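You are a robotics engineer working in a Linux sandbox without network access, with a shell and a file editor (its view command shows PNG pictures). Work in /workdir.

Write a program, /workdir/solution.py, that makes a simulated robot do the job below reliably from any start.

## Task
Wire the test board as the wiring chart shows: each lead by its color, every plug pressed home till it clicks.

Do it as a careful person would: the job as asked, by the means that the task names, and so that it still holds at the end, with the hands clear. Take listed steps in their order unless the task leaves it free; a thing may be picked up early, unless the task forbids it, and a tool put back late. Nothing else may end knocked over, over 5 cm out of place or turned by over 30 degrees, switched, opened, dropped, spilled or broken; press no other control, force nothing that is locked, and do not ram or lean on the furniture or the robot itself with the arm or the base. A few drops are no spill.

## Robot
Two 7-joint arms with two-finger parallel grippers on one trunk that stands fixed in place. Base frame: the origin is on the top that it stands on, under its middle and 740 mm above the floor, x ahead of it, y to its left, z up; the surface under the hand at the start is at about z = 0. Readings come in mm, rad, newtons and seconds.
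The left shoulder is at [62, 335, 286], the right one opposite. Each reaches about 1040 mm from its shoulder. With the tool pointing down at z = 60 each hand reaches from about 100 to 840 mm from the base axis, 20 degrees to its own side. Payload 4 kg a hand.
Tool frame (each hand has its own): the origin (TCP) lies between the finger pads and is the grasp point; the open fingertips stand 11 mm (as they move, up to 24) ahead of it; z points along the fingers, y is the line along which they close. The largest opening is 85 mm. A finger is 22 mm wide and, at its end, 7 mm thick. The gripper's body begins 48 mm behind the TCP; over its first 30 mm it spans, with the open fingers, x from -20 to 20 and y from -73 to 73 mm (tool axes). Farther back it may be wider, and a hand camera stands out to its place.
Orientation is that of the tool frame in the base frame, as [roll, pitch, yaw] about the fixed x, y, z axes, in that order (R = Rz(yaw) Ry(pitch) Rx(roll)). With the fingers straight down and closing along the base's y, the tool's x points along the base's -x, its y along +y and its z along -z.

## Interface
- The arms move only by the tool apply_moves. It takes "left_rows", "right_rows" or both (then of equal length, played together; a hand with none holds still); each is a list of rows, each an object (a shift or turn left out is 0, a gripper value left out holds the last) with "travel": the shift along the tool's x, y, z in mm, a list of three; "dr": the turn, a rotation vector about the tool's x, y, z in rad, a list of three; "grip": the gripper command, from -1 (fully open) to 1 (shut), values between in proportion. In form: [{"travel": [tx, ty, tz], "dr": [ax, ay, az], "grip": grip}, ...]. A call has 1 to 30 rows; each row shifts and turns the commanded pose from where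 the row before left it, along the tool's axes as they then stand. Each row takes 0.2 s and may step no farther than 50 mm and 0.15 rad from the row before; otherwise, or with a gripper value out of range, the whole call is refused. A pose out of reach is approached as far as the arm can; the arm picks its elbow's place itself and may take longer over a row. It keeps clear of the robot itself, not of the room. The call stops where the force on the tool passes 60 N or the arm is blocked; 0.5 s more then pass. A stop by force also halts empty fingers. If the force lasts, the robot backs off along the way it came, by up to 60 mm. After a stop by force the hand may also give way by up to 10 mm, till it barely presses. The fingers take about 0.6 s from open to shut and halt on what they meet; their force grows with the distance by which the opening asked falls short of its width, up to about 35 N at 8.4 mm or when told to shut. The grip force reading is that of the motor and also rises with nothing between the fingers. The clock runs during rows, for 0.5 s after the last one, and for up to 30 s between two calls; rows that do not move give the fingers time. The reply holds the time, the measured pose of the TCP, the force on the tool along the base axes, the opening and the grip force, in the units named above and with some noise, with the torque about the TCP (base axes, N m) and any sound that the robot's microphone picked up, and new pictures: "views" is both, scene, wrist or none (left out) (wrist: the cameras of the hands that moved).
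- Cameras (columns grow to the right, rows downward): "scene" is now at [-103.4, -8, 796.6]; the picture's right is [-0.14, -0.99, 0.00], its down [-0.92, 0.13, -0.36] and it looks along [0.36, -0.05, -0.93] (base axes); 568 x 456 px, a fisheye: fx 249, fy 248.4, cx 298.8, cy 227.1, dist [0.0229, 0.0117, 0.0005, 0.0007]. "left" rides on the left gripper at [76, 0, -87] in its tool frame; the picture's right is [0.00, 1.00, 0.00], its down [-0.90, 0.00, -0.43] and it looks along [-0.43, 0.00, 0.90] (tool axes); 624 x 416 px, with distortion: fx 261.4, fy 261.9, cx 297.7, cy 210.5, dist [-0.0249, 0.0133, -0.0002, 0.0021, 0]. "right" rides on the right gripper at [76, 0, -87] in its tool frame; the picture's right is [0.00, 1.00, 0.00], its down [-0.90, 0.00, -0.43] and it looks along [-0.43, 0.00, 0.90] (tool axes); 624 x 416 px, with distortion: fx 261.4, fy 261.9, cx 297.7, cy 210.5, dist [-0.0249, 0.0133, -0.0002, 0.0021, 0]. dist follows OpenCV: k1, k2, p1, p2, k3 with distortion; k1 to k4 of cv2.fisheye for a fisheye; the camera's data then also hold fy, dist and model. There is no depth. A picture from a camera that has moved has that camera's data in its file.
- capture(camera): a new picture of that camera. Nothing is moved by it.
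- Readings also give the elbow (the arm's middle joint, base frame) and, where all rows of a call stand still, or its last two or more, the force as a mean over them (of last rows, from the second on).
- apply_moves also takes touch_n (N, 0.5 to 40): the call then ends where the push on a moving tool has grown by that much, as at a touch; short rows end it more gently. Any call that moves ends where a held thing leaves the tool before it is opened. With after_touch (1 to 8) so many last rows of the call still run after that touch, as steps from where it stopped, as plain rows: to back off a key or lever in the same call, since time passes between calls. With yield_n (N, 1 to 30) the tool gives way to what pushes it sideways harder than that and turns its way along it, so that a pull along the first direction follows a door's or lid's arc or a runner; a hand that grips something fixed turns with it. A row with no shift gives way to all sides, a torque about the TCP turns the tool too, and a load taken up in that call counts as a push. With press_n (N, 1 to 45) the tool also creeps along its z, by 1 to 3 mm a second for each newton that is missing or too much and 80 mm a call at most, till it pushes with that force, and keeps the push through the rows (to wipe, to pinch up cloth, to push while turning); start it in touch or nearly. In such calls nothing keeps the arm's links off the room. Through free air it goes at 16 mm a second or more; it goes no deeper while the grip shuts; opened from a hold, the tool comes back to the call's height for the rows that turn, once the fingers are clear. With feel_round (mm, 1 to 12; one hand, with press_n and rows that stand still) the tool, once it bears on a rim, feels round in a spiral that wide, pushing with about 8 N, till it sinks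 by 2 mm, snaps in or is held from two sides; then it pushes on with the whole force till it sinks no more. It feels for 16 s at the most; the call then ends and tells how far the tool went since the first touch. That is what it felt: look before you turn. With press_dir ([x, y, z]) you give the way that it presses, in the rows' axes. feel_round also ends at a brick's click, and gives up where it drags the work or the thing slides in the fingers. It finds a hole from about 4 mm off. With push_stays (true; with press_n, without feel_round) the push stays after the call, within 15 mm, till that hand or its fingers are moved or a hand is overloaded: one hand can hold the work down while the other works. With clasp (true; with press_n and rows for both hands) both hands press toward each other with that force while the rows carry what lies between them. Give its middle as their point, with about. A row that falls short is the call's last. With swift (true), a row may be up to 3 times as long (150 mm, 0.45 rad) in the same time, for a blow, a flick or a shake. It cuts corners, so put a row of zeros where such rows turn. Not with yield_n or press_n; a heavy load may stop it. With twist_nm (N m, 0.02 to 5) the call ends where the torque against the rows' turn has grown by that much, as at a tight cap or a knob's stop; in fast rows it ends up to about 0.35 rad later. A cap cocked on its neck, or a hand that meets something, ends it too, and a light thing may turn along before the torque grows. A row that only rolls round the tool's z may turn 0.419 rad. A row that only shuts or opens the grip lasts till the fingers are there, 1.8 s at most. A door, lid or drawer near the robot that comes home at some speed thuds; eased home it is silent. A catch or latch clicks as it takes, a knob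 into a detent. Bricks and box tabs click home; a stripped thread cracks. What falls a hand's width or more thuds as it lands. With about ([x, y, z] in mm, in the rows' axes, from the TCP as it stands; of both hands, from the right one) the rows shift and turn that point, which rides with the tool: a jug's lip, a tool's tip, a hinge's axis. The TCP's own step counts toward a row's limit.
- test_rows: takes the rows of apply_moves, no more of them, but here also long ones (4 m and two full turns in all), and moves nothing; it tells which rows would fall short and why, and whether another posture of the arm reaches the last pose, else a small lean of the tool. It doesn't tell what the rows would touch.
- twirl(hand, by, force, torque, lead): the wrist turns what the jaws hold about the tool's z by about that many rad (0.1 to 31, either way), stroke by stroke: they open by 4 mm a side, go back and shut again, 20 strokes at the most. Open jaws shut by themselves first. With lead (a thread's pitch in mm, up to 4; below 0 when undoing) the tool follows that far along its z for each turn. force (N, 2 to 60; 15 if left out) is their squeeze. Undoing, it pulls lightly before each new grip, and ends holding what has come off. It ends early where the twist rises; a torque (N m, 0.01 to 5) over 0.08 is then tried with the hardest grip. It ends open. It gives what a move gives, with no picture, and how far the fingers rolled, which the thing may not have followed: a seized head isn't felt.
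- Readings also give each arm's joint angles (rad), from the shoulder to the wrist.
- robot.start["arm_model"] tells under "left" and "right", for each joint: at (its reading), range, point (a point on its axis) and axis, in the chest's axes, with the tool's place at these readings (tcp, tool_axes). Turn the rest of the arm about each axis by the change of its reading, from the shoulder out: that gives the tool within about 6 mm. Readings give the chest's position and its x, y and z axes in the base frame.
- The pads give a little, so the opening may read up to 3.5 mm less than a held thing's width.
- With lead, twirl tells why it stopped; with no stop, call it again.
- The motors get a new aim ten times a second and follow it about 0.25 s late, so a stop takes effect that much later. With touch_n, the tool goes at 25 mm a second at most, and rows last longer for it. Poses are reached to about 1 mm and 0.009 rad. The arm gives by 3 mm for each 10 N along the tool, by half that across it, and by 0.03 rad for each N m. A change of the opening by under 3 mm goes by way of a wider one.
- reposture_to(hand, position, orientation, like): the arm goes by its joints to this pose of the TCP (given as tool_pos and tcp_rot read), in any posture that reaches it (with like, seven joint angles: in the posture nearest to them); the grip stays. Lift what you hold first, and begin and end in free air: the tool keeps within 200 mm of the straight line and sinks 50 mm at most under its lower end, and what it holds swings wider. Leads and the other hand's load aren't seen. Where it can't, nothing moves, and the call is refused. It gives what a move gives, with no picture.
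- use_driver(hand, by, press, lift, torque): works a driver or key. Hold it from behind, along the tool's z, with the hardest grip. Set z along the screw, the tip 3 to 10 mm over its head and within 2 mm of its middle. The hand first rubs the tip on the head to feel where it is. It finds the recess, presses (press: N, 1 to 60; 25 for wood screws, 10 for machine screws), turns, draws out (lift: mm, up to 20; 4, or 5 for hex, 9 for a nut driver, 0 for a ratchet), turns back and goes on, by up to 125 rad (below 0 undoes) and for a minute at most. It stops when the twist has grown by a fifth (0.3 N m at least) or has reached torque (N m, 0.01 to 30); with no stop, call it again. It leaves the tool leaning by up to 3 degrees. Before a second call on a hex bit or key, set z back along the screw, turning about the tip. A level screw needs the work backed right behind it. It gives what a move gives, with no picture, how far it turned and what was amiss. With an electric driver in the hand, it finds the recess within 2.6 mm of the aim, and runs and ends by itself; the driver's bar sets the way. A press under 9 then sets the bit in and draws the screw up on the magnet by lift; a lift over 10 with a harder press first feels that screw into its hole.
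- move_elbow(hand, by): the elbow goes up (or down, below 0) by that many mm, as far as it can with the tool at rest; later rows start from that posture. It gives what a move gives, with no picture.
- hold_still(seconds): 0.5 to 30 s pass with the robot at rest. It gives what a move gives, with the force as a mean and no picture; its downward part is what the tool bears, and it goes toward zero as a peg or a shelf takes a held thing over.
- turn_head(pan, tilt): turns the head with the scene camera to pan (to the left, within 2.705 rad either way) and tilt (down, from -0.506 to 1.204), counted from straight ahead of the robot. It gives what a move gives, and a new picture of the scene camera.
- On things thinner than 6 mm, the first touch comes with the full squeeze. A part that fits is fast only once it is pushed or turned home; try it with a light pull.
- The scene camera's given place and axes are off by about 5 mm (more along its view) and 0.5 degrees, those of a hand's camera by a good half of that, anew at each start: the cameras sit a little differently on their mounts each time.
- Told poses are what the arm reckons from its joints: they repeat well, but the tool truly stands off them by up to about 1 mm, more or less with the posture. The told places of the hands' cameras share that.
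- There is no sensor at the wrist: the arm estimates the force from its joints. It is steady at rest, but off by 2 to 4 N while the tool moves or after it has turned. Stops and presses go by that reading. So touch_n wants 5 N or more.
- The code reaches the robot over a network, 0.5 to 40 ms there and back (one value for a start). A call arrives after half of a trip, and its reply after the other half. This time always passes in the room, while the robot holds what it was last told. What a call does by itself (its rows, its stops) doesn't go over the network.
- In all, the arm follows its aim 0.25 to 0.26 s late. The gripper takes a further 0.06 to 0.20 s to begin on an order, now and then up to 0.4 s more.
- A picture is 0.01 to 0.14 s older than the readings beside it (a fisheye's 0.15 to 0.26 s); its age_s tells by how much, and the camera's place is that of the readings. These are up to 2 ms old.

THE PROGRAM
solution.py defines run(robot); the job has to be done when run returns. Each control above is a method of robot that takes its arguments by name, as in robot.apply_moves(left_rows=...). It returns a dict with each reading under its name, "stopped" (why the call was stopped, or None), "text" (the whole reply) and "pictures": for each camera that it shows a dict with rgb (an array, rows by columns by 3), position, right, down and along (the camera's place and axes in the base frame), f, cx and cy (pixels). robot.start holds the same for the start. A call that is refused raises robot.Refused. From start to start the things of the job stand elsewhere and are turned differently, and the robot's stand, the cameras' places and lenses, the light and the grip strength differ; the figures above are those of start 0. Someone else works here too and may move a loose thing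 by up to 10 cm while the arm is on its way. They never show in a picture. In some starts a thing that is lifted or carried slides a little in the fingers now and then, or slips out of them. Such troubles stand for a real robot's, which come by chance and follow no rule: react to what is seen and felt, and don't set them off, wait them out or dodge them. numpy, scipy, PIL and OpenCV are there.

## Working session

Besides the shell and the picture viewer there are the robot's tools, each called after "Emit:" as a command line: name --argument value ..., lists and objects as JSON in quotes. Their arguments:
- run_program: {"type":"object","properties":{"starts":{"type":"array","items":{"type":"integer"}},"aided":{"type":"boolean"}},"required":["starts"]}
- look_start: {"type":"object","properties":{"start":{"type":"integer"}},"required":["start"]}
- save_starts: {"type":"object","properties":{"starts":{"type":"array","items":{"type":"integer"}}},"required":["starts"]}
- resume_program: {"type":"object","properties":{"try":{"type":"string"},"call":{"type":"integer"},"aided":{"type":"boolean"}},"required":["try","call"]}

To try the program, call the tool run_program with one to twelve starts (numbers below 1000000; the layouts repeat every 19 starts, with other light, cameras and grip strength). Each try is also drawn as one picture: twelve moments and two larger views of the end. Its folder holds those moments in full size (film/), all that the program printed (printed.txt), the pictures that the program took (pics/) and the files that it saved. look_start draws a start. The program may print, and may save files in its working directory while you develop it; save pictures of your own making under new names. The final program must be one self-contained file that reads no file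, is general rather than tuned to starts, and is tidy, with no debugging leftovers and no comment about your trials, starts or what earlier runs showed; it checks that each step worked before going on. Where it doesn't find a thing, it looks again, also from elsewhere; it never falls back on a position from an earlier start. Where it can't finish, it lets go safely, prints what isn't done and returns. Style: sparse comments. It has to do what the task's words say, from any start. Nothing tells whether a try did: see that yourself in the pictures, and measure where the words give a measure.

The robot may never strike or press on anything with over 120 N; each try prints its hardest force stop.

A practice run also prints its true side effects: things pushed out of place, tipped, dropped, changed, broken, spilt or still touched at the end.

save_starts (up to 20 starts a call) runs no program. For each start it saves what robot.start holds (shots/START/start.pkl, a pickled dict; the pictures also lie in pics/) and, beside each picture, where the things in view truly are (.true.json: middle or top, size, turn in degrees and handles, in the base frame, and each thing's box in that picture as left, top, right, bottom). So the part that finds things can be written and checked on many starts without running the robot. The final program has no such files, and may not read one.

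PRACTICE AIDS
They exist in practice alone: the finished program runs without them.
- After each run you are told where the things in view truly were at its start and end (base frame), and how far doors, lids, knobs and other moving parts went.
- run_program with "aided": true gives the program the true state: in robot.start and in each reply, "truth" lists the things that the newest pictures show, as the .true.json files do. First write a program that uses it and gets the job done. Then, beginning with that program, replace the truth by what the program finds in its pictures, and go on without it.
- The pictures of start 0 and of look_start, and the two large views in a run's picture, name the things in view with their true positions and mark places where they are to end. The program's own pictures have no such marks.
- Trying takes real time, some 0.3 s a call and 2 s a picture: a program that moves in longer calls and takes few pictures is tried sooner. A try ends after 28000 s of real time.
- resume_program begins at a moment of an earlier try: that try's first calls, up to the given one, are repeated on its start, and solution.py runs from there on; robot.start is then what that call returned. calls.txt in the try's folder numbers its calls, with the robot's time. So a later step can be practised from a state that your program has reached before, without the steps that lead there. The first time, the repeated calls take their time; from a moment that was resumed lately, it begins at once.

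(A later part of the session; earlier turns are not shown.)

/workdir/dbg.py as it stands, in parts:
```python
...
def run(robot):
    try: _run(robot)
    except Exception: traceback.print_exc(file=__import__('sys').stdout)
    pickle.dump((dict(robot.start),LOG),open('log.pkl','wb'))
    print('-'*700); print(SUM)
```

```bash
cd /workdir && sed -n 1,330p src/g_job.py
```

```text
# ---------------------------------------------------------------- the job

class Job:
    def __init__(self, robot):
        self.link, self.room = Link(robot), Room()
        self.left, self.right = self.arms = [Arm(self.link, self.room, hand) for hand in SIDE]
        self.left.other, self.right.other = self.right, self.left
        self.wiring = {}
        self.sightings = {colour: [] for colour in COLOURS}
        self.setbacks = dict.fromkeys(COLOURS, 0)
        self.streak = dict.fromkeys(COLOURS, 0)  # setbacks since a lead's last click
        self.seats = {}  # the hand's yaw and the kind of grip with which a plug went into each socket
        self.proud = set()  # sockets in which a plug stands without being home
        self.above = {colour: set() for colour in COLOURS}  # leads seen to lie on each lead
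        self.misses, self.pinches = [], []  # where grasps failed, and where leads were towed from
        self.cover = lambda points: np.zeros(points.shape[:-1])

    def overviews(self):
        """Views of the whole table: first by the head, then by the hands."""
        for pan, tilt in ((0.0, 1.0), (0.4, 0.8), (-0.4, 0.8)):
            picture = self.link.call("turn_head", pan=pan, tilt=tilt)["pictures"]["scene"]
            view = View(picture, white_balance(picture))
            for rod in self.left.rods() + self.right.rods() + PILLARS:
                view.hide_rod(*rod)
            yield view
        for arm in self.arms:
            view = arm.look_along((420, 0, 0), 580, 180 - 20 * arm.side, 10)
            arm.park()
            yield view

    def survey(self):
        room = self.room
        for arm in self.arms:
            x, y, z = arm.pose.p
            arm.slide(Pose((min(x, 400), y, max(z, 345)), arm.pose.R), gap=32)
            arm.park()
        for scene in self.overviews():
            board = find_board(scene)
            chart = board and find_chart(scene, board)
            if chart:
                break
        else:
            raise Trouble("the board and its chart aren't to be seen")
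        room.board, room.chart, views = board, chart, [scene]
        for arm in self.arms[::-1]:
            s = arm.side
            arm.other.park()
            wide = [arm.look(), arm.look_along((250, 400 * s, 0), 400, 60 * s, 10),
                    arm.look_along(room.board((30, 320 * s, 0)), 400, 40 * s, 0), arm.look_along((210, 150 * s, 0), 360, 0, 10)]
            self.study_board(arm)
            room.board = arm.board.toward(self.right.board, 0.5)
            room.chart, scene.pose = (room.board @ board.inverse() @ pose for pose in (chart, scene.told))
            for view in wide:
                view.pose = view.told.nudged(arm.mount)
            views += wide
        self.study_chart(self.left)
        map_obstacles(views, room)
        for colour in COLOURS:
            self.sight(colour, views[2:5] + views[6:])
        debug("survey", self)

    def study_board(self, arm):
        for farther in (0, 30, 60):
            shots = [(arm.look_along(self.room.board((-20, 40 * arm.side, 30)), distance + farther, yaw * arm.side, lean), arm.pose)
                     for distance, yaw, lean in ((300, 10, 10), (260, 0, -12), (250, 90, 20), (260, 170, 10))]
            arm.board, arm.mount, fitting = calibrate(*zip(*shots), arm.gap, self.room.board)
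            if fitting > 40:
                arm.slide(gap=SHUT, wait=1)
                return
        raise Trouble("the board doesn't look as expected")

    def study_chart(self, arm):
        scores = []
        for count, (y, z) in enumerate(((0, 170), (-40, 70), (-70, 180), (-110, 50), (60, 130))):
            view = arm.look_along(chart_face(self.room.chart)((0, y, z)), 270, 180, 44)
            self.room.chart = fit_chart(view, self.room.chart, (12, 8, 4, 2))
            scores.append(chart_scores(view, self.room.chart))
            wiring, margin = read_chart(scores)
            if count and margin > 0.04:
                self.wiring = wiring
                return
        raise Trouble("the chart can't be read")

    def open_sockets(self, colour):
        return [name for name in self.wiring[colour] if name not in self.room.seated]

    def anchors(self, colour):
        return [self.room.socket(name) for name in self.wiring[colour] if name in self.room.seated]

    def loose(self, colour, points):
        """Whether a loose plug of this colour can be at these points."""
        free = (self.room.distance(points) > 2) & (trunk_distance(points) > 0) & (norm(points - self.room.board.p) < 720)
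        return np.all([free] + [norm(points - anchor) < LEAD_LENGTH for anchor in self.anchors(colour)], 0)

    def merit(self, score, place):
        """A plug's score, less where other things lay from the start."""
        return score - 0.2 * (self.room.clutter_distance(place[None])[0] < 6)

    def missed(self, place):
        return sum(norm(place - miss) < 20 for miss in self.misses)

    def sight(self, colour, views):
        """Notes where plugs of a colour seem to lie, the likeliest first."""
        found = [(self.merit(score, pose.p) - pose.p[2] / 150, pose.p)
                 for view in views for score, pose in find_plugs([view], colour, lambda p: self.loose(colour, p))]
        places = []
        for _, place in sorted(found, key=lambda f: -sum(max(score, 0) ** 3 for score, p in found if norm(p - f[1]) < 25)):
            if all(norm(place - other) > 25 for other in places):
                places.append(place)
        self.sightings[colour] = places[:4]

    def arm_for(self, place):
        return self.left if place[1] > self.room.board.p[1] / 2 else self.right

    def inspect(self, colour, place):
        """Plugs near a place with their merits, and the views that show them."""
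        def found(views, radius):
            plugs = find_plugs(views, colour, lambda p: self.loose(colour, p) & (norm(p - place) < radius))
            return sorted(((self.merit(score, pose.p), pose) for score, pose in plugs), key=lambda plug: -plug[0])

        arm, views = self.arm_for(place), []
        arm.other.park()
        for distance, enough in ((250, np.inf), (210, 0.7), (230, 0.5)):
            views.append(arm.look_at(place, distance, views))
            plugs = found(views, 170) if views[1:] else []
            debug("inspect", self, arm, colour, plugs)
            if plugs and plugs[0][0] > enough and sum(view.sees(plugs[0][1].p) for view in views) > 1:
                return [plug for plug in plugs if plug[0] > max(0.5, 0.72 * plugs[0][0])][:len(self.open_sockets(colour))], views
            rough = found(views[-1:], 220)
            if rough and rough[0][0] > 0.4:
                place = rough[0][1].p if norm(rough[0][1].p - place) > 50 else place
            elif views[1:] and not (plugs and plugs[0][0] > 0.35):
                break
        return [], views

    def locate(self, colour):
        """The loose ends of a lead. A doubtful find counts only after a look everywhere else."""
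        finds, searched = [], False
        while all(certainty < 0.7 for certainty, *_ in finds) and (self.sightings[colour] or not searched):
            if not self.sightings[colour]:
                searched = True
                self.search(colour)
                continue
            place = self.sightings[colour].pop(0)
            if (all(norm(place - anchor) < LEAD_LENGTH + 60 for anchor in self.anchors(colour))
                    and all(norm(place - plugs[0][1].p) > 50 for _, plugs, _ in finds)):
                with suppress(Trouble):
                    plugs, views = self.inspect(colour, place)
                    finds += [(merit - 0.08 * min(self.missed(plug.p), 2), plugs, views) for merit, plug in plugs[:1]]
        if not finds:
            raise Lost("no loose plug of it is to be seen")
        _, plugs, views = max(finds, key=lambda find: find[0])
        self.sightings[colour] = [plug.p for _, plug in plugs]
        return [End(views, colour, plug) for _, plug in plugs]

    def search(self, colour):
        views = []
        for side, (x, y, distance) in product((1, -1), ((-170, 380, 340), (30, 340, 340), (-190, 120, 340), (-30, 90, 310), (60, 120, 310))):
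            place = self.room.board((x, y * side, 0))
            if all(norm(place - anchor) < LEAD_LENGTH for anchor in self.anchors(colour)):
                with suppress(Trouble):
                    self.arm_for(place).other.park()
                    views.append(self.arm_for(place).look_at(place, distance + 20 * (self.setbacks[colour] % 3), views[-1:]))
        self.sight(colour, views)
        debug("search", self, colour, np.round(self.sightings[colour]).tolist())

    def pick(self, colour, ends):
        """Takes up a plug and gives the arm and its socket. One that no hand can take is towed into the open."""
        place = ends[0].plug.p
        self.left.tether = self.right.tether = (self.anchors(colour) + [ends[-1].plug.p])[0]
        names, plans = sorted(self.open_sockets(colour), key=lambda name: norm(self.room.socket(name) - place)), []
        for rank, (name, arm) in enumerate(product(names, (self.arm_for(place), self.arm_for(place).other))):
            for end in ends if all(plan[0] > 6 for _, plan, *_ in plans) else ():
                if plan := plan_grasp(arm, end, name, 48 - 13 * (self.streak[colour] % 3)):
                    plan = plan[0] + 3 * self.missed(end.plug.p), *plan[1:]
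                    plans.append((plan[0] + 1.5 * rank + norm(end.plug.p - self.room.socket(name)) / 40, plan, end, arm, name))
        debug("plans", self, plans)
        if all(plan[0] > 7.5 for _, plan, *_ in plans) and self.tow(ends, min([plan[0] for _, plan, *_ in plans] + [np.inf])):
            raise Trouble("its plug had to be moved to where a hand can take it")
        if not plans:
            self.streak[colour] += 1
            raise Trouble("no hand can get at its plug")
        _, (_, style, gap, postures), end, arm, name = min(plans, key=lambda plan: plan[0])
        self.cover = end.cover
        self.misses.append(end.plug.p)
        arm.other.park()
        arm.travel(self.room.above(grasp(end.plug, colour, *style)[0], GRASP_HOVER), postures)
        arm.open(gap)
        self.close_on(arm, end, *style)
        self.misses.pop()
        self.sightings[colour] = [other.plug.p for other in ends if other is not end] + [end.plug.p]
        arm.lift(self.room.above(arm.aim, 65).p[2])
        self.check_hold(arm, 1.0)
        return arm, name

    def close_on(self, arm, end, lean, height):
        """Goes down on a plug, following it if it stirs, and grips it. One that lies on an edge is tried again with the hand rolled."""
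        def aimed(roll=0):
            for share, steeper in product((1, 0.6), (0, 8, -8)):
                tool, hold = grasp(end.plug, end.colour, lean - steeper, 5.5 if roll else height, share * roll)
                if arm.leeway(tool, arm.gap) > -1.5 and len(arm.postures(tool)[0]):
                    return tool, hold
            raise Trouble("the hand has no room at the plug")

        for above in (GRASP_HOVER, 22):
            if not end.follow(arm.look(arm.reach(aimed()[0].shifted(above * Z), wait=2, views="wrist"))) and above > 22:
                raise Trouble("the plug is no longer where it was")
            debug("hover", self, arm, end.colour, end.plug, 0)
        for _ in range(3):
            tool, hold = aimed()
            arm.lower(tool, 4)
            end.follow(arm.look())
            debug("hover", self, arm, end.colour, end.plug, 0)
            if abs((end.plug.p - tool(hold.middle)) @ end.plug.R[:, 0]) < 3:
                break
            arm.slide(arm.aim.shifted(4 * Z))
        likelier = np.copysign(22, np.sin(4 * np.arctan2(*end.plug.R[2, 1:])))
        rolls = [likelier, -likelier]
        while not self.grip(arm, tool, hold):
            debug("regrip", self, rolls, arm.gap)
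            if not rolls or not 17 < arm.gap < 23:
                raise Trouble("the fingers didn't close on the plug's sides")
            arm.slide(gap=27, wait=2)
            tool, hold = aimed(rolls.pop(0))
            arm.reach(tool.shifted(6 * Z))
            arm.lower(tool, 4)

    def grip(self, arm, tool, hold, widest=17.4):
        """Closes softly, and squeezes only if no more than a plug's width is between the fingers."""
        arm.slide(gap=14.5, wait=4)
        if arm.gap < widest:
            arm.slide(gap=0, wait=2)
        if 12.5 < arm.gap < 17.2:
            arm.hold = Hold(hold.colour, arm.pose.local(tool(hold.middle)) * (1, 0, 1), hold.slant, arm.gap > 15.1)
        return arm.hold

    def check_hold(self, arm, trust=0.4):
        arm.hold = arm.hold.measured(arm.look(), arm.pose, trust)
        debug("held", self, arm)

    def tow(self, ends, limit):
        """Moves a plug to open table, if there is a way that costs less than the limit."""
        plans = [(plan[0] + (arm is not self.arm_for(end.plug.p)), *plan[1:], arm, end)
                 for arm, end in product(self.arms, ends) if (plan := plan_tow(arm, end, self.pinches))]
        if all(plan[0] >= limit for plan in plans):
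            return False
        _, tool, gap, postures, arm, end = min(plans, key=lambda plan: plan[0])
        debug("tow", self, arm.hand, round(_, 1), tool.p, gap, tool.R[:, 2], end.plug.local(tool((0, 0, 20))))
        self.cover = end.cover
        self.pinches.append(tool.p)
        arm.other.park()
        arm.travel(self.room.above(tool, GRASP_HOVER), postures)
        arm.open(gap)
        before = end.plug.p
        end.follow(arm.look(arm.reach(tool.shifted(35 * Z), wait=2, views="wrist")))
        following = tool.shifted((end.plug.p - before) * (1, 1, 0))
        tool = following if arm.leeway(following.shifted(5 * Z), gap) > 1.5 else tool
        arm.reach(tool.shifted(30 * Z))
        arm.lower(tool.shifted(-3 * Z), 16)
        arm.slide(arm.aim.shifted((finger_reach(10) - finger_reach(gap)) * Z), gap=min(gap - 4, 12), wait=4)
        if arm.gap > (17.4 if end.crowding(tool, (gap, 18)) > 0.5 else 22):
            raise Trouble("the fingers closed on more than its lead")
        arm.slide(gap=0, wait=3)
        debug("pinched", self, arm.pose.p - tool.p, arm.reading("finger_gap"), arm.look() and "")
        if arm.gap < 0.3:
            raise Trouble("the fingers missed its cable")
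        carried, axes = arm.pose.inverse() @ end.plug, arm.aim.R
        arm.lift(self.room.above(tool, 65).p[2])
        self.lay_down(arm, end.colour, carried, axes)
        return True

    def lay_down(self, arm, colour, carried, axes):
        arm.other.tether = arm.tether
        takers = [hand for hand in self.arms if all(usual_insertions(hand, name, colour) for name in self.open_sockets(colour))]
        for _, (tool, postures) in zip(range(4), resting_places(arm, carried, axes, self.cover, takers or self.arms)):
            with suppress(Trouble):
                arm.travel(self.room.above(tool, GRASP_HOVER), postures, tethered=True)
                arm.reach(tool.shifted(25 * Z))
                break
        arm.slide(Pose((*arm.aim.p[:2], 22), arm.aim.R), step=5, touch_n=7)
        self.sightings[colour].insert(0, arm.pose(carried.p))
        debug("laid", self, arm.pose(carried.p), heading(-(arm.pose @ carried).R[:, 0]), arm.gap)
        self.let_go(arm)

    def let_go(self, arm):
        arm.hold = None
        arm.slide(gap=max(arm.gap, 23), wait=2)
        arm.rise(arm.aim.p[2] + 35)
        arm.slide(gap=32)
        aside = arm.aim.shifted(35 * unit(arm.aim.R[:, 0] * (1, 1, 0)) + 50 * Z)
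        if arm.hand_clearance(aside, 32) > 10 and len(arm.postures(aside)[0]):
            arm.slide(aside, step=15)
        arm.rise(LOOP_HEIGHT)
        arm.slide(gap=SHUT if arm.pose.p[2] > 200 else None, wait=1)
        arm.busy = False

    def straighten(self, arm, name):
        hold = arm.hold
        onward, plans = insertions(arm, name, hold.straightened()), []
        for arc, back, cost in stations(arm, hold) if onward else ():
            before, after = (self.room.above(pose.shifted(back), 75) for pose in (arc[0], arc[-1]))
            options, costs = arm.postures(before, arc[0], arc[-1], after)
            if len(options):
                costs = costs + chain(arm, options, onward)
                detour = norm(arm.pose.p - arc[0].p) + norm(arc[0].p - self.room.socket(name))
                cost += detour / 120 + (arm.effort(arm.q, options) + costs).min()
                plans.append((cost, arc, back, before, after, (options, costs)))
        if not plans:
            raise Trouble(f"the plug can't be stood upright for {name}")
        _, arc, back, before, after, postures = min(plans, key=lambda plan: plan[0])
        arm.travel(before, postures, tethered=True)
        debug("station", self, arm, arc[0])
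        arm.reach(arc[0].shifted(back + 25 * Z))
        arm.reach(arc[0].shifted(back), step=5, touch_n=10)
        arm.reach(arc[0], gap=arm.gap - 3.3, wait=2)
        arm.slide(*arc[1:])
        arm.hold = hold.straightened()
        for _ in range(2):
            lag = (arm.pose(arm.hold.tip) - arc[-1](arm.hold.tip)) @ unit(back)
            debug("pivot", self, arm, lag)
            if 1.2 < lag < 9:
                arm.slide(arm.aim.shifted(-0.9 * lag * unit(back)), step=1)
        arm.slide(gap=0, wait=2)
        arm.reach(arc[-1].shifted(back), after, step=12)
        self.check_hold(arm)

    def hover(self, arm, name, hold, yaws=None):
        """Goes above a socket and gives the hand's yaw there."""
```

```bash
cd /workdir && sed -n 331,560p src/g_job.py; cat src/f_plan.py
```

```text
        ways = insertions(arm, name, hold, yaws)
        if not ways:
            raise Trouble(f"the {arm.hand} hand can't get at {name}")
        yaw, *postures = min(ways, key=lambda way: chain(arm, arm.q, [way]))
        home = hold.upright_at(arm.board(SOCKETS[name]) - 2 * hold.prong[0] * Z, yaw)
        arm.travel(self.room.above(home, SOCKET_HOVER), postures, tethered=bool(arm.hold))
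        return yaw

    def insert(self, arm, name, aside):
        """Tries once to press the held plug home. Coming in low from aside pushes a stray cable off the socket."""
        socket, depth = arm.board(SOCKETS[name]), 2 * arm.hold.prong[0]
        yaw, hover = self.hover(arm, name, arm.hold), arm.aim
        self.check_hold(arm)
        if abs(arm.hold.slant) < Hold.ASKEW + 6:
            shifts = [arm.board.R @ aside * sign for sign in (1, -1)]
            shift = next((s for s in shifts if arm.leeway(arm.hold.upright_at(socket + s, yaw), 16) > 2), np.zeros(3))
            arm.reach(arm.hold.upright_at(socket + shift + 16 * Z, yaw), step=20)
            self.check_hold(arm, 1.0)
            if shift.any():
                arm.slide(*(arm.hold.upright_at(socket + share * shift + 2 * Z, yaw) for share in (1, -0.3)), step=3, touch_n=8)
            arm.reach(arm.hold.upright_at(socket + (3 if shift.any() else 7) * Z, yaw))
            self.seats[name] = yaw, arm.hold.wide
            if self.press(arm, arm.hold.upright_at(socket - depth * Z, yaw)):
                return True
            arm.rise(hover.p[2], step=8)
            self.check_hold(arm, 0.2)
        return False

    def press(self, arm, home):
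        """Pushes the plug down, feeling for the socket and rocking it if need be. True once it has clicked."""
        def clicked():
            return self.link.heard("snap") > clicks

        def entered():
            return -6 < arm.pose.p[2] - home.p[2] < 2 * hold.prong[0] - 3.5 and norm((arm.pose.p - home.p)[:2]) < 9

        clicks, hold = self.link.heard("snap"), arm.hold
        push = {"press_n": 20, "press_dir": (-Z @ home.R).tolist()}
        debug("push", self, arm, home, arm.slide(home.shifted(-3 * Z), step=2.5, touch_n=7))
        if not clicked() and entered():
            debug("push", self, arm, home, arm.slide(wait=4, **push))
        if not clicked() and arm.pose.p[2] > home.p[2] - 3:
            debug("push", self, arm, home, arm.slide(wait=4, feel_round=4, **push))
        for angle in (4, -8, 12, -16, 8):
            if not clicked() and entered():
                tip, R = arm.aim(hold.tip), arm.aim.R @ turn(Y, angle)
                debug("push", self, arm, home, arm.slide(Pose(tip - R @ hold.tip, R), step=0.5, **push))
        if clicked():
            arm.slide(gap=19, wait=1)  # a fresh grip lets a skewed plug right itself
            arm.slide(gap=0, wait=2)
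            debug("push", self, arm, home, arm.slide(wait=5, yield_n=3, **push))
        return clicked()

    def seat(self, arm, name):
        colour, socket = arm.hold.colour, self.room.socket(name) * (1, 1, 0)
        for attempt, aside in enumerate((0 * X, 14 * X, 0 * X, 16 * Y)):
            if attempt == 2:
                arm.hold = arm.hold.swivelled(max(arm.hold.slant, 40))
            for _ in range(3):
                if arm.hold.slant > Hold.ASKEW:
                    self.straighten(arm, name)
            if self.insert(arm, name, aside):
                self.room.seated[name], self.streak[colour] = colour, 0
                self.sightings[colour] = [socket + unit(p - socket) * min(norm(p - socket), 210) for p in self.sightings[colour][:1]]
                self.let_go(arm)
                debug("seated", self, arm)
                return
        raise Trouble(f"the plug didn't click into {name}")

    def draw_out(self, name):
        """Takes up a plug that stands in its socket. The fingers go down beside it, clear of its cable."""
        colour, socket, (yaw, wide) = self.room.seated.pop(name), self.room.socket(name), self.seats[name]
        hold, yaws = Hold(colour, np.array([-7.0, 0, 21]), Hold.STRAIGHT, wide), [yaw, yaw + 180]
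        self.left.tether = self.right.tether = socket + 200 * turn(Z, yaw)[:, 0]
        try:
            arm = self.arm_for(socket)
            arm = arm if insertions(arm, name, hold, yaws) else arm.other
            arm.other.park()
            tool = hold.upright_at(arm.board(SOCKETS[name]) + (1 - 2 * hold.prong[0]) * Z, self.hover(arm, name, hold, yaws))
            shifts = np.outer((24, 16, 8), unit(tool.R[:, 0] * (1, 1, 0)))
            shift = next((shift for shift in shifts if arm.leeway(tool.shifted(shift), 24) > 1), np.zeros(3))
            arm.open(24)
            arm.reach(arm.aim.shifted(shift), tool.shifted(shift + 30 * Z))
            arm.lower(tool.shifted(shift), 5)
            arm.reach(arm.aim.shifted(-shift), step=3, touch_n=10)
            if not self.grip(arm, tool, hold, 18.2):
                raise Trouble(f"the fingers didn't close on the plug in {name}")
            arm.lift(tool.p[2] + 15, 38)
        except Trouble:
            self.room.seated[name] = colour
            raise
        self.proud.discard(name)
        arm.lift(self.room.above(tool, SOCKET_HOVER).p[2])
        self.check_hold(arm)
        return arm

    def lay_out(self, arm, name):
        """Lifts a held lead and lets its other end down on open table near a socket."""
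        spots, space = open_spots(self.room)
        merit = np.minimum(space, 150) - abs(norm(spots - self.room.socket(name)) - 240)
        for spot in spots[np.argsort(-merit)[:60:3]]:
            low = Pose(spot + 110 * Z, leaning(heading(spot - self.room.socket(name)), 0))
            postures = arm.postures(low.shifted(230 * Z), low)
            if len(postures[0]) and arm.hand_clearance(low, 16) > 15:
                arm.lift(340)
                arm.travel(low.shifted(230 * Z), postures)
                arm.reach(low, step=15)
                arm.tether, self.sightings[arm.hold.colour] = spot, [spot]
                self.check_hold(arm)
                return

    def review(self):
        """Looks which sockets hold their plugs, and holds that against the clicks and pops heard."""
        def surplus():
            return len(seated) - len(self.proud) - self.link.heard("snap") + self.link.heard("pop")

        def looks(places, distance):
            taken = []
            for place in places:
                with suppress(Trouble):
                    taken.append(arm.look_at(place, distance, taken))
            return taken

        seated, heights = self.room.seated, {}
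        arm = min(self.arms, key=lambda arm: norm(arm.pose.p - self.room.board.p))
        arm.other.park()
        views = looks(self.room.board([(0, y * arm.side, 50) for y in (80, 0, -80)]), 305)
        for colour, names in self.wiring.items() if views[1:] else ():
            for name in self.seats.keys() & names:
                score, heights[name] = standing_plug(views, colour, arm.board, name)
                debug("review", self, name, score, heights[name])
                if name in seated and score < 0.3 and len(closer := looks([self.room.socket(name) + 12 * Z] * 2, 260)) > 1:
                    score, heights[name] = max((score, heights[name]), standing_plug(closer, colour, arm.board, name))
                    debug("review", self, name + "*", *standing_plug(closer, colour, arm.board, name))
                if name in seated and score < (0.22 if surplus() > 0 or name in self.proud else 0.1):
                    del seated[name]
                    self.proud.discard(name)
                elif name not in seated and score > 0.35:
                    seated[name] = colour
                    self.proud.update([name] if surplus() > 0 else [])
        highest = sorted(heights.keys() & seated.keys() - self.proud, key=lambda name: -heights[name])
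        self.proud.update(name for name in highest[:max(surplus(), 0)] if heights[name] > 3)

    def unfinished(self, colour):
        return [name for name in self.wiring[colour] if name in self.proud or name not in self.room.seated]

    def advance(self, colour):
        """Does the next plug of a lead."""
        standing = sorted((name for name in self.wiring[colour] if name in self.room.seated), key=self.proud.__contains__)
        if standing and (standing[-1] in self.proud or self.streak[colour] > 2):
            name = standing[-1]
            self.setbacks[colour] += 1
            self.streak[colour] = 0
            arm = self.draw_out(name)
            if len(standing) == 1:
                self.lay_out(arm, name)
        else:
            ends = self.locate(colour)
            overlying = set().union(*(end.overlying() for end in ends)) - self.above[colour]
            self.above[colour] |= overlying
            debug("over", self, colour, overlying)
            if any(self.unfinished(other) for other in overlying):
                return
            arm, name = self.pick(colour, ends)
        self.seat(arm, name)

    def recover(self, colour):
        for arm in self.arms:
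            with suppress(*FAULTS):
                if arm.hold:
                    arm.slide(gap=0, wait=2)
                    arm.rise(self.room.above(arm.aim, 0).p[2])
                    axes = leaning(heading(-arm.aim.R[:, 0]), min(90 - arm.hold.slant, 45))
                    self.lay_down(arm, colour, arm.hold.pose, axes)
            with suppress(Trouble):
                if arm.busy:
                    self.sightings[colour].insert(0, arm.pose.p * (1, 1, 0))
                    self.let_go(arm)

    def wire(self):
        def urgency(colour):
            row = sum(SOCKETS[name][0] for name in self.wiring[colour])
            buried = any(other in pending and colour not in self.above[other] for other in self.above[colour])
            return self.setbacks[colour] // 3 + len(self.unfinished(colour)) + 2 * buried, colour != ROUND_LEAD, -row

        reviewed = False
        for _ in range(80):
            pending = [colour for colour in self.wiring if self.unfinished(colour) and self.setbacks[colour] < 12]
            if not pending and reviewed:
                return
            doubtful = not pending
            if pending:
                colour, pops = min(pending, key=urgency), self.link.heard("pop")
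                try:
                    self.advance(colour)
                except FAULTS as trouble:
                    print(f"The {colour} lead: {trouble}.")
                    self.setbacks[colour] += 1
                    self.streak[colour] += 1
                    self.recover(colour)
                    doubtful = isinstance(trouble, Lost)
                doubtful |= self.link.heard("pop") > pops
            reviewed = doubtful
            if doubtful:
                with suppress(*FAULTS):
                    self.review()


def run(robot):
    job = Job(robot)
    try:
        job.survey()
        job.wire()
    except FAULTS as trouble:
        print(f"Stopped: {trouble}.")
    for arm in job.arms:
        with suppress(Trouble):
            arm.park()
            arm.open(85)
    missing = [f"{colour} plug in {name}" for colour in job.wiring for name in job.unfinished(colour)]
    if missing or not job.wiring:
        print("Not done:", ", ".join(missing) or "no lead is wired")
    else:
        print("All leads are wired as the chart shows.")
    debug("end", job)


# ---------------------------------------------------------------- planning a plug's way

class Hold:
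    """A plug between the fingers: its middle in the tool frame, its slant from the tool's z, and which way it is gripped."""
    STRAIGHT, ASKEW = 7.0, 21.0

    def __init__(self, colour, middle, slant, wide=True):
        self.colour, self.middle, self.slant, self.wide = colour, middle, slant, wide
        self.pose = Pose(middle, turn(Y, slant) @ ALONG_TOOL)
        sides = [0, 1, 2] if wide else [0, 2, 1]
        self.body, self.prong = BODY[sides], PIN if colour == ROUND_LEAD else BLADE[sides]
        self.tip = self.pose((BODY[0] + 2 * self.prong[0]) * X)

    def swivelled(self, slant):
        side = self.pose(box_skin(-self.body * (1, 0, 1), self.body * (1, 0, 1), 1))
        pivot = np.average(side, 0, 1e-6 + ((abs(side[:, 0]) < 11) & (side[:, 2] < finger_reach(16))))
        return Hold(self.colour, pivot + turn(Y, slant - self.slant) @ (self.middle - pivot), slant, self.wide)

    def straightened(self):
        return self.swivelled(self.STRAIGHT)

    def upright_at(self, point, yaw):
        R = leaning(yaw, -self.slant)
        return Pose(point - R @ self.tip, R)

    def measured(self, view, tool, trust):
        """The hold that best fits the plug's edges in the hand's own picture; trust draws it toward this one."""
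        down, across = (cv2.Sobel(np.log(view.rgb + 15), cv2.CV_32F, *way, ksize=1) for way in ((0, 1), (1, 0)))
        out = np.cross(Y, unit((self.middle - tool.local(view.pose.p)) * (1, 0, 1)))
        dx, dz, slants = np.mgrid[-12:12.1:0.4, -6:6.1:1.5, -30:86:2.5].reshape(3, -1)
        middles, turns = self.middle + np.outer(dx, X) + np.outer(dz, Z), turn(Y, slants) @ ALONG_TOOL

        def shown(image, x, z, beyond, ys):
            return sample(image, view.project(tool((middles + turns @ (x, 0, z) + beyond * out)[:, None] + np.outer(ys, Y))))

        def edge(*where, slope=down):
            steep = norm(shown(slope, *where))
            return 0.1 + (steep / (steep + 0.25)).mean(1)

        length, half, thick = self.body - 1.3
        if self.colour == ROUND_LEAD:
            tip, stem = edge(18.5, 0, 1.9, (0,)), edge(17, 0, 0, (-2.5, 2.5), slope=across)
        else:
            _, y, z = self.prong - (0, 0.5, 1)
            tip, stem = edge(24, z, 0, (-1.5, 0, 1.5)), edge(21, z, -1, (-y, y), slope=across)
        front, ridge = edge(length, thick, 0.2, (-5, -2, 2, 5)), edge(-length, thick, -0.5, (-5, 5))
        sides, collar = (0.7 - half, half - 0.7), edge(-23, 2.3, -0.4, (0,))
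        back = np.where(slants < 50, edge(-length, -thick, -1.8, sides), edge(-length, thick, -2, sides))
        sleeve = np.max([edge(x, 5.9 + 0.15 * x, -1.1, (0,)) for x in range(-20, -13, 2)], 0)
        face = np.max([edge(x, self.body[2], -1, (0,)) for x in range(-8, 5, 2)], 0)
        beside_cable = shown(matte(view, self.colour, 2), -27, 0, -1, (-3.2, 3.2)).mean(1) * (self.colour != "white")
        fit = np.log(front * back * collar * (tip * stem * ridge) ** 0.4) - 0.8 * sleeve - face - 2 * beside_cable
        k = (fit - (dx / 8) ** 2 - (dz / 4) ** 2 - trust * np.hypot(1, (slants - self.slant) / 15)).argmax()
        return Hold(self.colour, middles[k], slants[k], self.wide)


def grasp(plug, colour, lean, height, roll=0):
    """The tool's pose on a plug, leaning over its cable with the fingertips that high above its underside, and the hold."""
    pitch = np.clip(np.degrees(np.arcsin(plug.R[2, 0])), -50, 0 if plug.p[2] < 13 else 30)
    frame = Pose(plug.p, turn(Z, heading(plug.R[:, 0])) @ turn(Y, -pitch) @ turn(X, roll))
    if frame.p[2] < rest_height(frame) + 5:
        frame.p[2] = rest_height(frame)
    R = leaning(180, lean)
    tool = Pose(np.array([-15 + 0.28 * lean, 0, height - BODY[2]]) - R @ (-11, 0, finger_reach(16)), R)
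    return frame @ tool, Hold(colour, tool.inverse().p, 90 - lean)


def insertions(arm, name, hold, yaws=None):
    """Ways to stand a held plug in a socket: the yaw, and the postures above it with their costs."""
    turns = range(0, 360, 30) if name in ROUND_SOCKETS else (0, 180) if hold.wide else (90, 270)
    ways = []
    for yaw in yaws or heading(arm.board.R[:, 0]) + np.array(turns):
        home = hold.upright_at(arm.board(SOCKETS[name]) - 2 * hold.prong[0] * Z, yaw)
        leeway = arm.leeway(home, 22)
        options, costs = arm.postures(arm.room.above(home, SOCKET_HOVER), home)
        if leeway > -0.5 and len(options):
            ways.append((yaw, options, costs + max(0, 6 - leeway) / 3 + arm.winding(home)))
    return ways


def usual_insertions(arm, name, colour):
    return insertions(arm, name, grasp(Pose((0, 0, 0)), colour, 46, 1)[1].straightened())


def stations(arm, hold):
    """Ways to straighten a plug: its prong rests against a housing while the hand turns round it.
    Gives the poses of that turn, the step back from the housing and a cost."""
    stages = [hold.swivelled(slant) for slant in np.linspace(hold.slant, Hold.STRAIGHT, 5)]
    for middle, size, top in HOUSINGS[:-1]:
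        for point, outward in zip(*outline(middle, np.array(size, float), top, 25, 16)):
            point, back, arc = arm.board(point), 7 * arm.board.R @ outward, []
            for stage in stages:
                R = leaning(heading(back), max(32 - stage.slant, -24))
                arc.append(Pose(point - R @ (stage.tip + stage.prong[2] * stage.pose.R[:, 2]), R))
            fingers = arc[0](finger_points(16)) - point
            depth = np.min(fingers[fingers @ unit(back) < 1, 2] - 3, initial=12)
            arc = [pose.shifted(-depth * Z) for pose in arc]
            body = np.r_[arc[0](hold.pose(box_skin(-BODY, BODY, 8))), arc[0](finger_points(16)), arc[-1](finger_points(16))]
            ends = [pose.shifted(by) for pose in (arc[0], arc[-1]) for by in (0, back)]
            if depth > 4 and arm.room.distance(body + back).min() > 2.5 and min(arm.hand_clearance(end, 16) for end in ends) > 8:
                crowding = sum(max(0, 1 - norm(arm.room.socket(name) - point) / 110) for name in arm.room.seated)
                yield arc, back, 2 * crowding + arm.winding(arc[0])


def chain(arm, postures, ways):
    """For each posture, the cost of going on to the cheapest of these insertions."""
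    return np.min([(arm.effort(postures, options) + costs).min(-1) for _, options, costs in ways], 0)


def brushing(tool, cable):
    """How far the hand pushes a cable down on its way to this pose."""
    centres, radii = hand_spheres(32)
    apart = cable[:, None] - tool(centres)
    under = (radii + 7) ** 2 - norm(apart[..., :2]) ** 2
    return np.max((apart[..., 2] + np.sqrt(abs(under)))[under > 0], initial=0)


def plan_grasp(arm, end, name, best_lean):
    """The cheapest way to take a plug for a socket: its cost, style, opening and postures."""
    onward, plans = usual_insertions(arm, name, end.colour), []
    for lean, height in product((54, 46, 38, 30, 22), (1.3, 5)) if onward else ():
        tool, _ = grasp(end.plug, end.colour, lean, height)
        hover = arm.room.above(tool, GRASP_HOVER)
        options, costs = arm.postures(hover, tool)
        for gap in (32, 26, 22) if len(options) else ():
            leeway = arm.leeway(tool, gap)
            if leeway < 0.5 or arm.hand_clearance(hover, gap) < 8:
                continue
            centres, radii = hand_spheres(gap)
            clutter = (arm.room.clutter_distance(tool(centres)) - radii).min()
            cost = (abs(lean - best_lean) / 16 + (height > 2) + (32 - gap) ** 2 / 110 + max(0, 5 - leeway) / 4
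                    + np.clip(4 - clutter, 0, 8) / 6 + end.crowding(tool, (gap + 5, 18)) + brushing(tool, end.cable) / 20)
            ahead = costs + chain(arm, options, onward)
            plans.append((cost + (0.2 * arm.effort(arm.q, options) + ahead).min(), (lean, height), gap, (options, 3 * ahead)))
    return min(plans, key=lambda plan: plan[0], default=None)


def plan_tow(arm, end, tried):
    """The cheapest way to pinch a plug in a tight place, or its cable: the cost, pose, opening and postures."""
    cable, plans = np.r_[end.plug([(-23, 0, 0)]), end.cable[:End.OWN]], []
    spots = [(end.plug.p + 9 * Z, end.plug.R[:, 0], (30, 23), 0.5)]
    spots += [(cable[k], cable[k - 1] - cable[k + 1], (36, 24, 13), k / 6) for k in range(1, len(cable) - 2, 2)]
    for (spot, along, gaps, cost), flip, lean in product(spots, (0, 180), (0, 20, -20, 40)):
        R = leaning(heading(-along) + flip, lean)
        deepest = Pose(spot - R @ (-8 * np.sign(lean), 0, finger_reach(10)) - min(14, spot[2] - 1) * Z, R)
        options, costs = arm.postures(arm.room.above(deepest, GRASP_HOVER), deepest)
        for narrower, gap in enumerate(gaps) if len(options) else ():
            for raised in np.arange(0, min(14, spot[2] - 1) + 0.1, 2):
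                tool = deepest.shifted(raised * Z)
                if arm.leeway(tool, gap) > 0 and (leeway := arm.leeway(tool.shifted(5 * Z), gap)) > 1.5:
                    doubt = narrower / 2 + abs(lean - 5) / 30 + max(0, 4 - leeway) / 3 + brushing(tool, end.cable) / 20
                    doubt += 1.5 * end.crowding(tool, range(gap + 3, 0, -12)) + sum(3 * (norm(tool.p - place) < 10) for place in tried)
                    plans.append((cost + doubt + (0.2 * arm.effort(arm.q, options) + costs).min(), tool, gap, (options, costs)))
                    break
    return min(plans, key=lambda plan: plan[0], default=None)


def open_spots(room):
    """Places on the table, and how much room each has."""
    spots = Room.grid(BODY[2])[::5, ::5].reshape(-1, 3)
    spots = spots[(spots[:, 0] > 120) & (norm(spots - room.board.p) < 440)]
    return spots, np.min([room.distance(spots), room.clutter_distance(spots) + 10, trunk_distance(spots) - 25], 0)


def resting_places(arm, carried, axes, cover, takers):
    """Poses, with their postures, that lay a plug where it is easy to take; carried is its pose in the tool frame."""
    room = arm.room
    spots, space = open_spots(room)
    spots = spots[(space > 45) & (norm(spots - arm.tether) < 250)]
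    around = np.concatenate([radius * turn(Z, np.arange(0, 360, 8))[:, 0] for radius in (12, 22, 32)])
    effort = norm(spots - arm.pose(carried.p)) / 70 + np.minimum(cover(spots[:, None] * (1, 1, 0.4) + around).sum(1) / 2, 3)
    lowest = (np.r_[finger_points(16), carried(box_skin(-BODY, BODY + 10 * X, 99))] @ axes[2]).min()
    wishes = []
    for (spot, cost), yaw in product(zip(spots, effort), range(-150, 181, 30)):
        R = turn(Z, yaw) @ axes
        back = unit(-(R @ carried.R)[:2, 0])
        cost += abs(yaw) / 70 + 1 - back @ unit((arm.tether - spot)[:2])
        wishes.append((cost, spot, heading(-back), Pose((*(spot - R @ carried.p)[:2], 2 - lowest), R)))
    for _, spot, ahead, tool in sorted(wishes, key=lambda wish: wish[0])[:2000]:
        grasps = [grasp(Pose(spot, turn(Z, ahead + off)), None, 42, 1.3)[0] for off in (0, -25, 25)]
        if all(arm.hand_clearance(pose, 32) > 6 for pose in grasps + [tool]):
            postures = arm.postures(room.above(tool, GRASP_HOVER), tool)
            if len(postures[0]) and any(all(len(hand.postures(pose)[0]) for pose in grasps) for hand in takers):
                yield tool, postures
```

```bash
cd /workdir && cp solution.py v/final036.py && md5sum solution.py && grep -c debug solution.py; sed -i "s/print('-'\*700)/print('-'*3100)/" dbg.py; ls runs | tail -3; df -h /workdir | tail -1
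```

```text
6b1230ecf067d81e13a73a8a97c5168d  solution.py
0
035_start329
035_start330
035_start332
/dev/vda        252G   19G   63G  23% /
```

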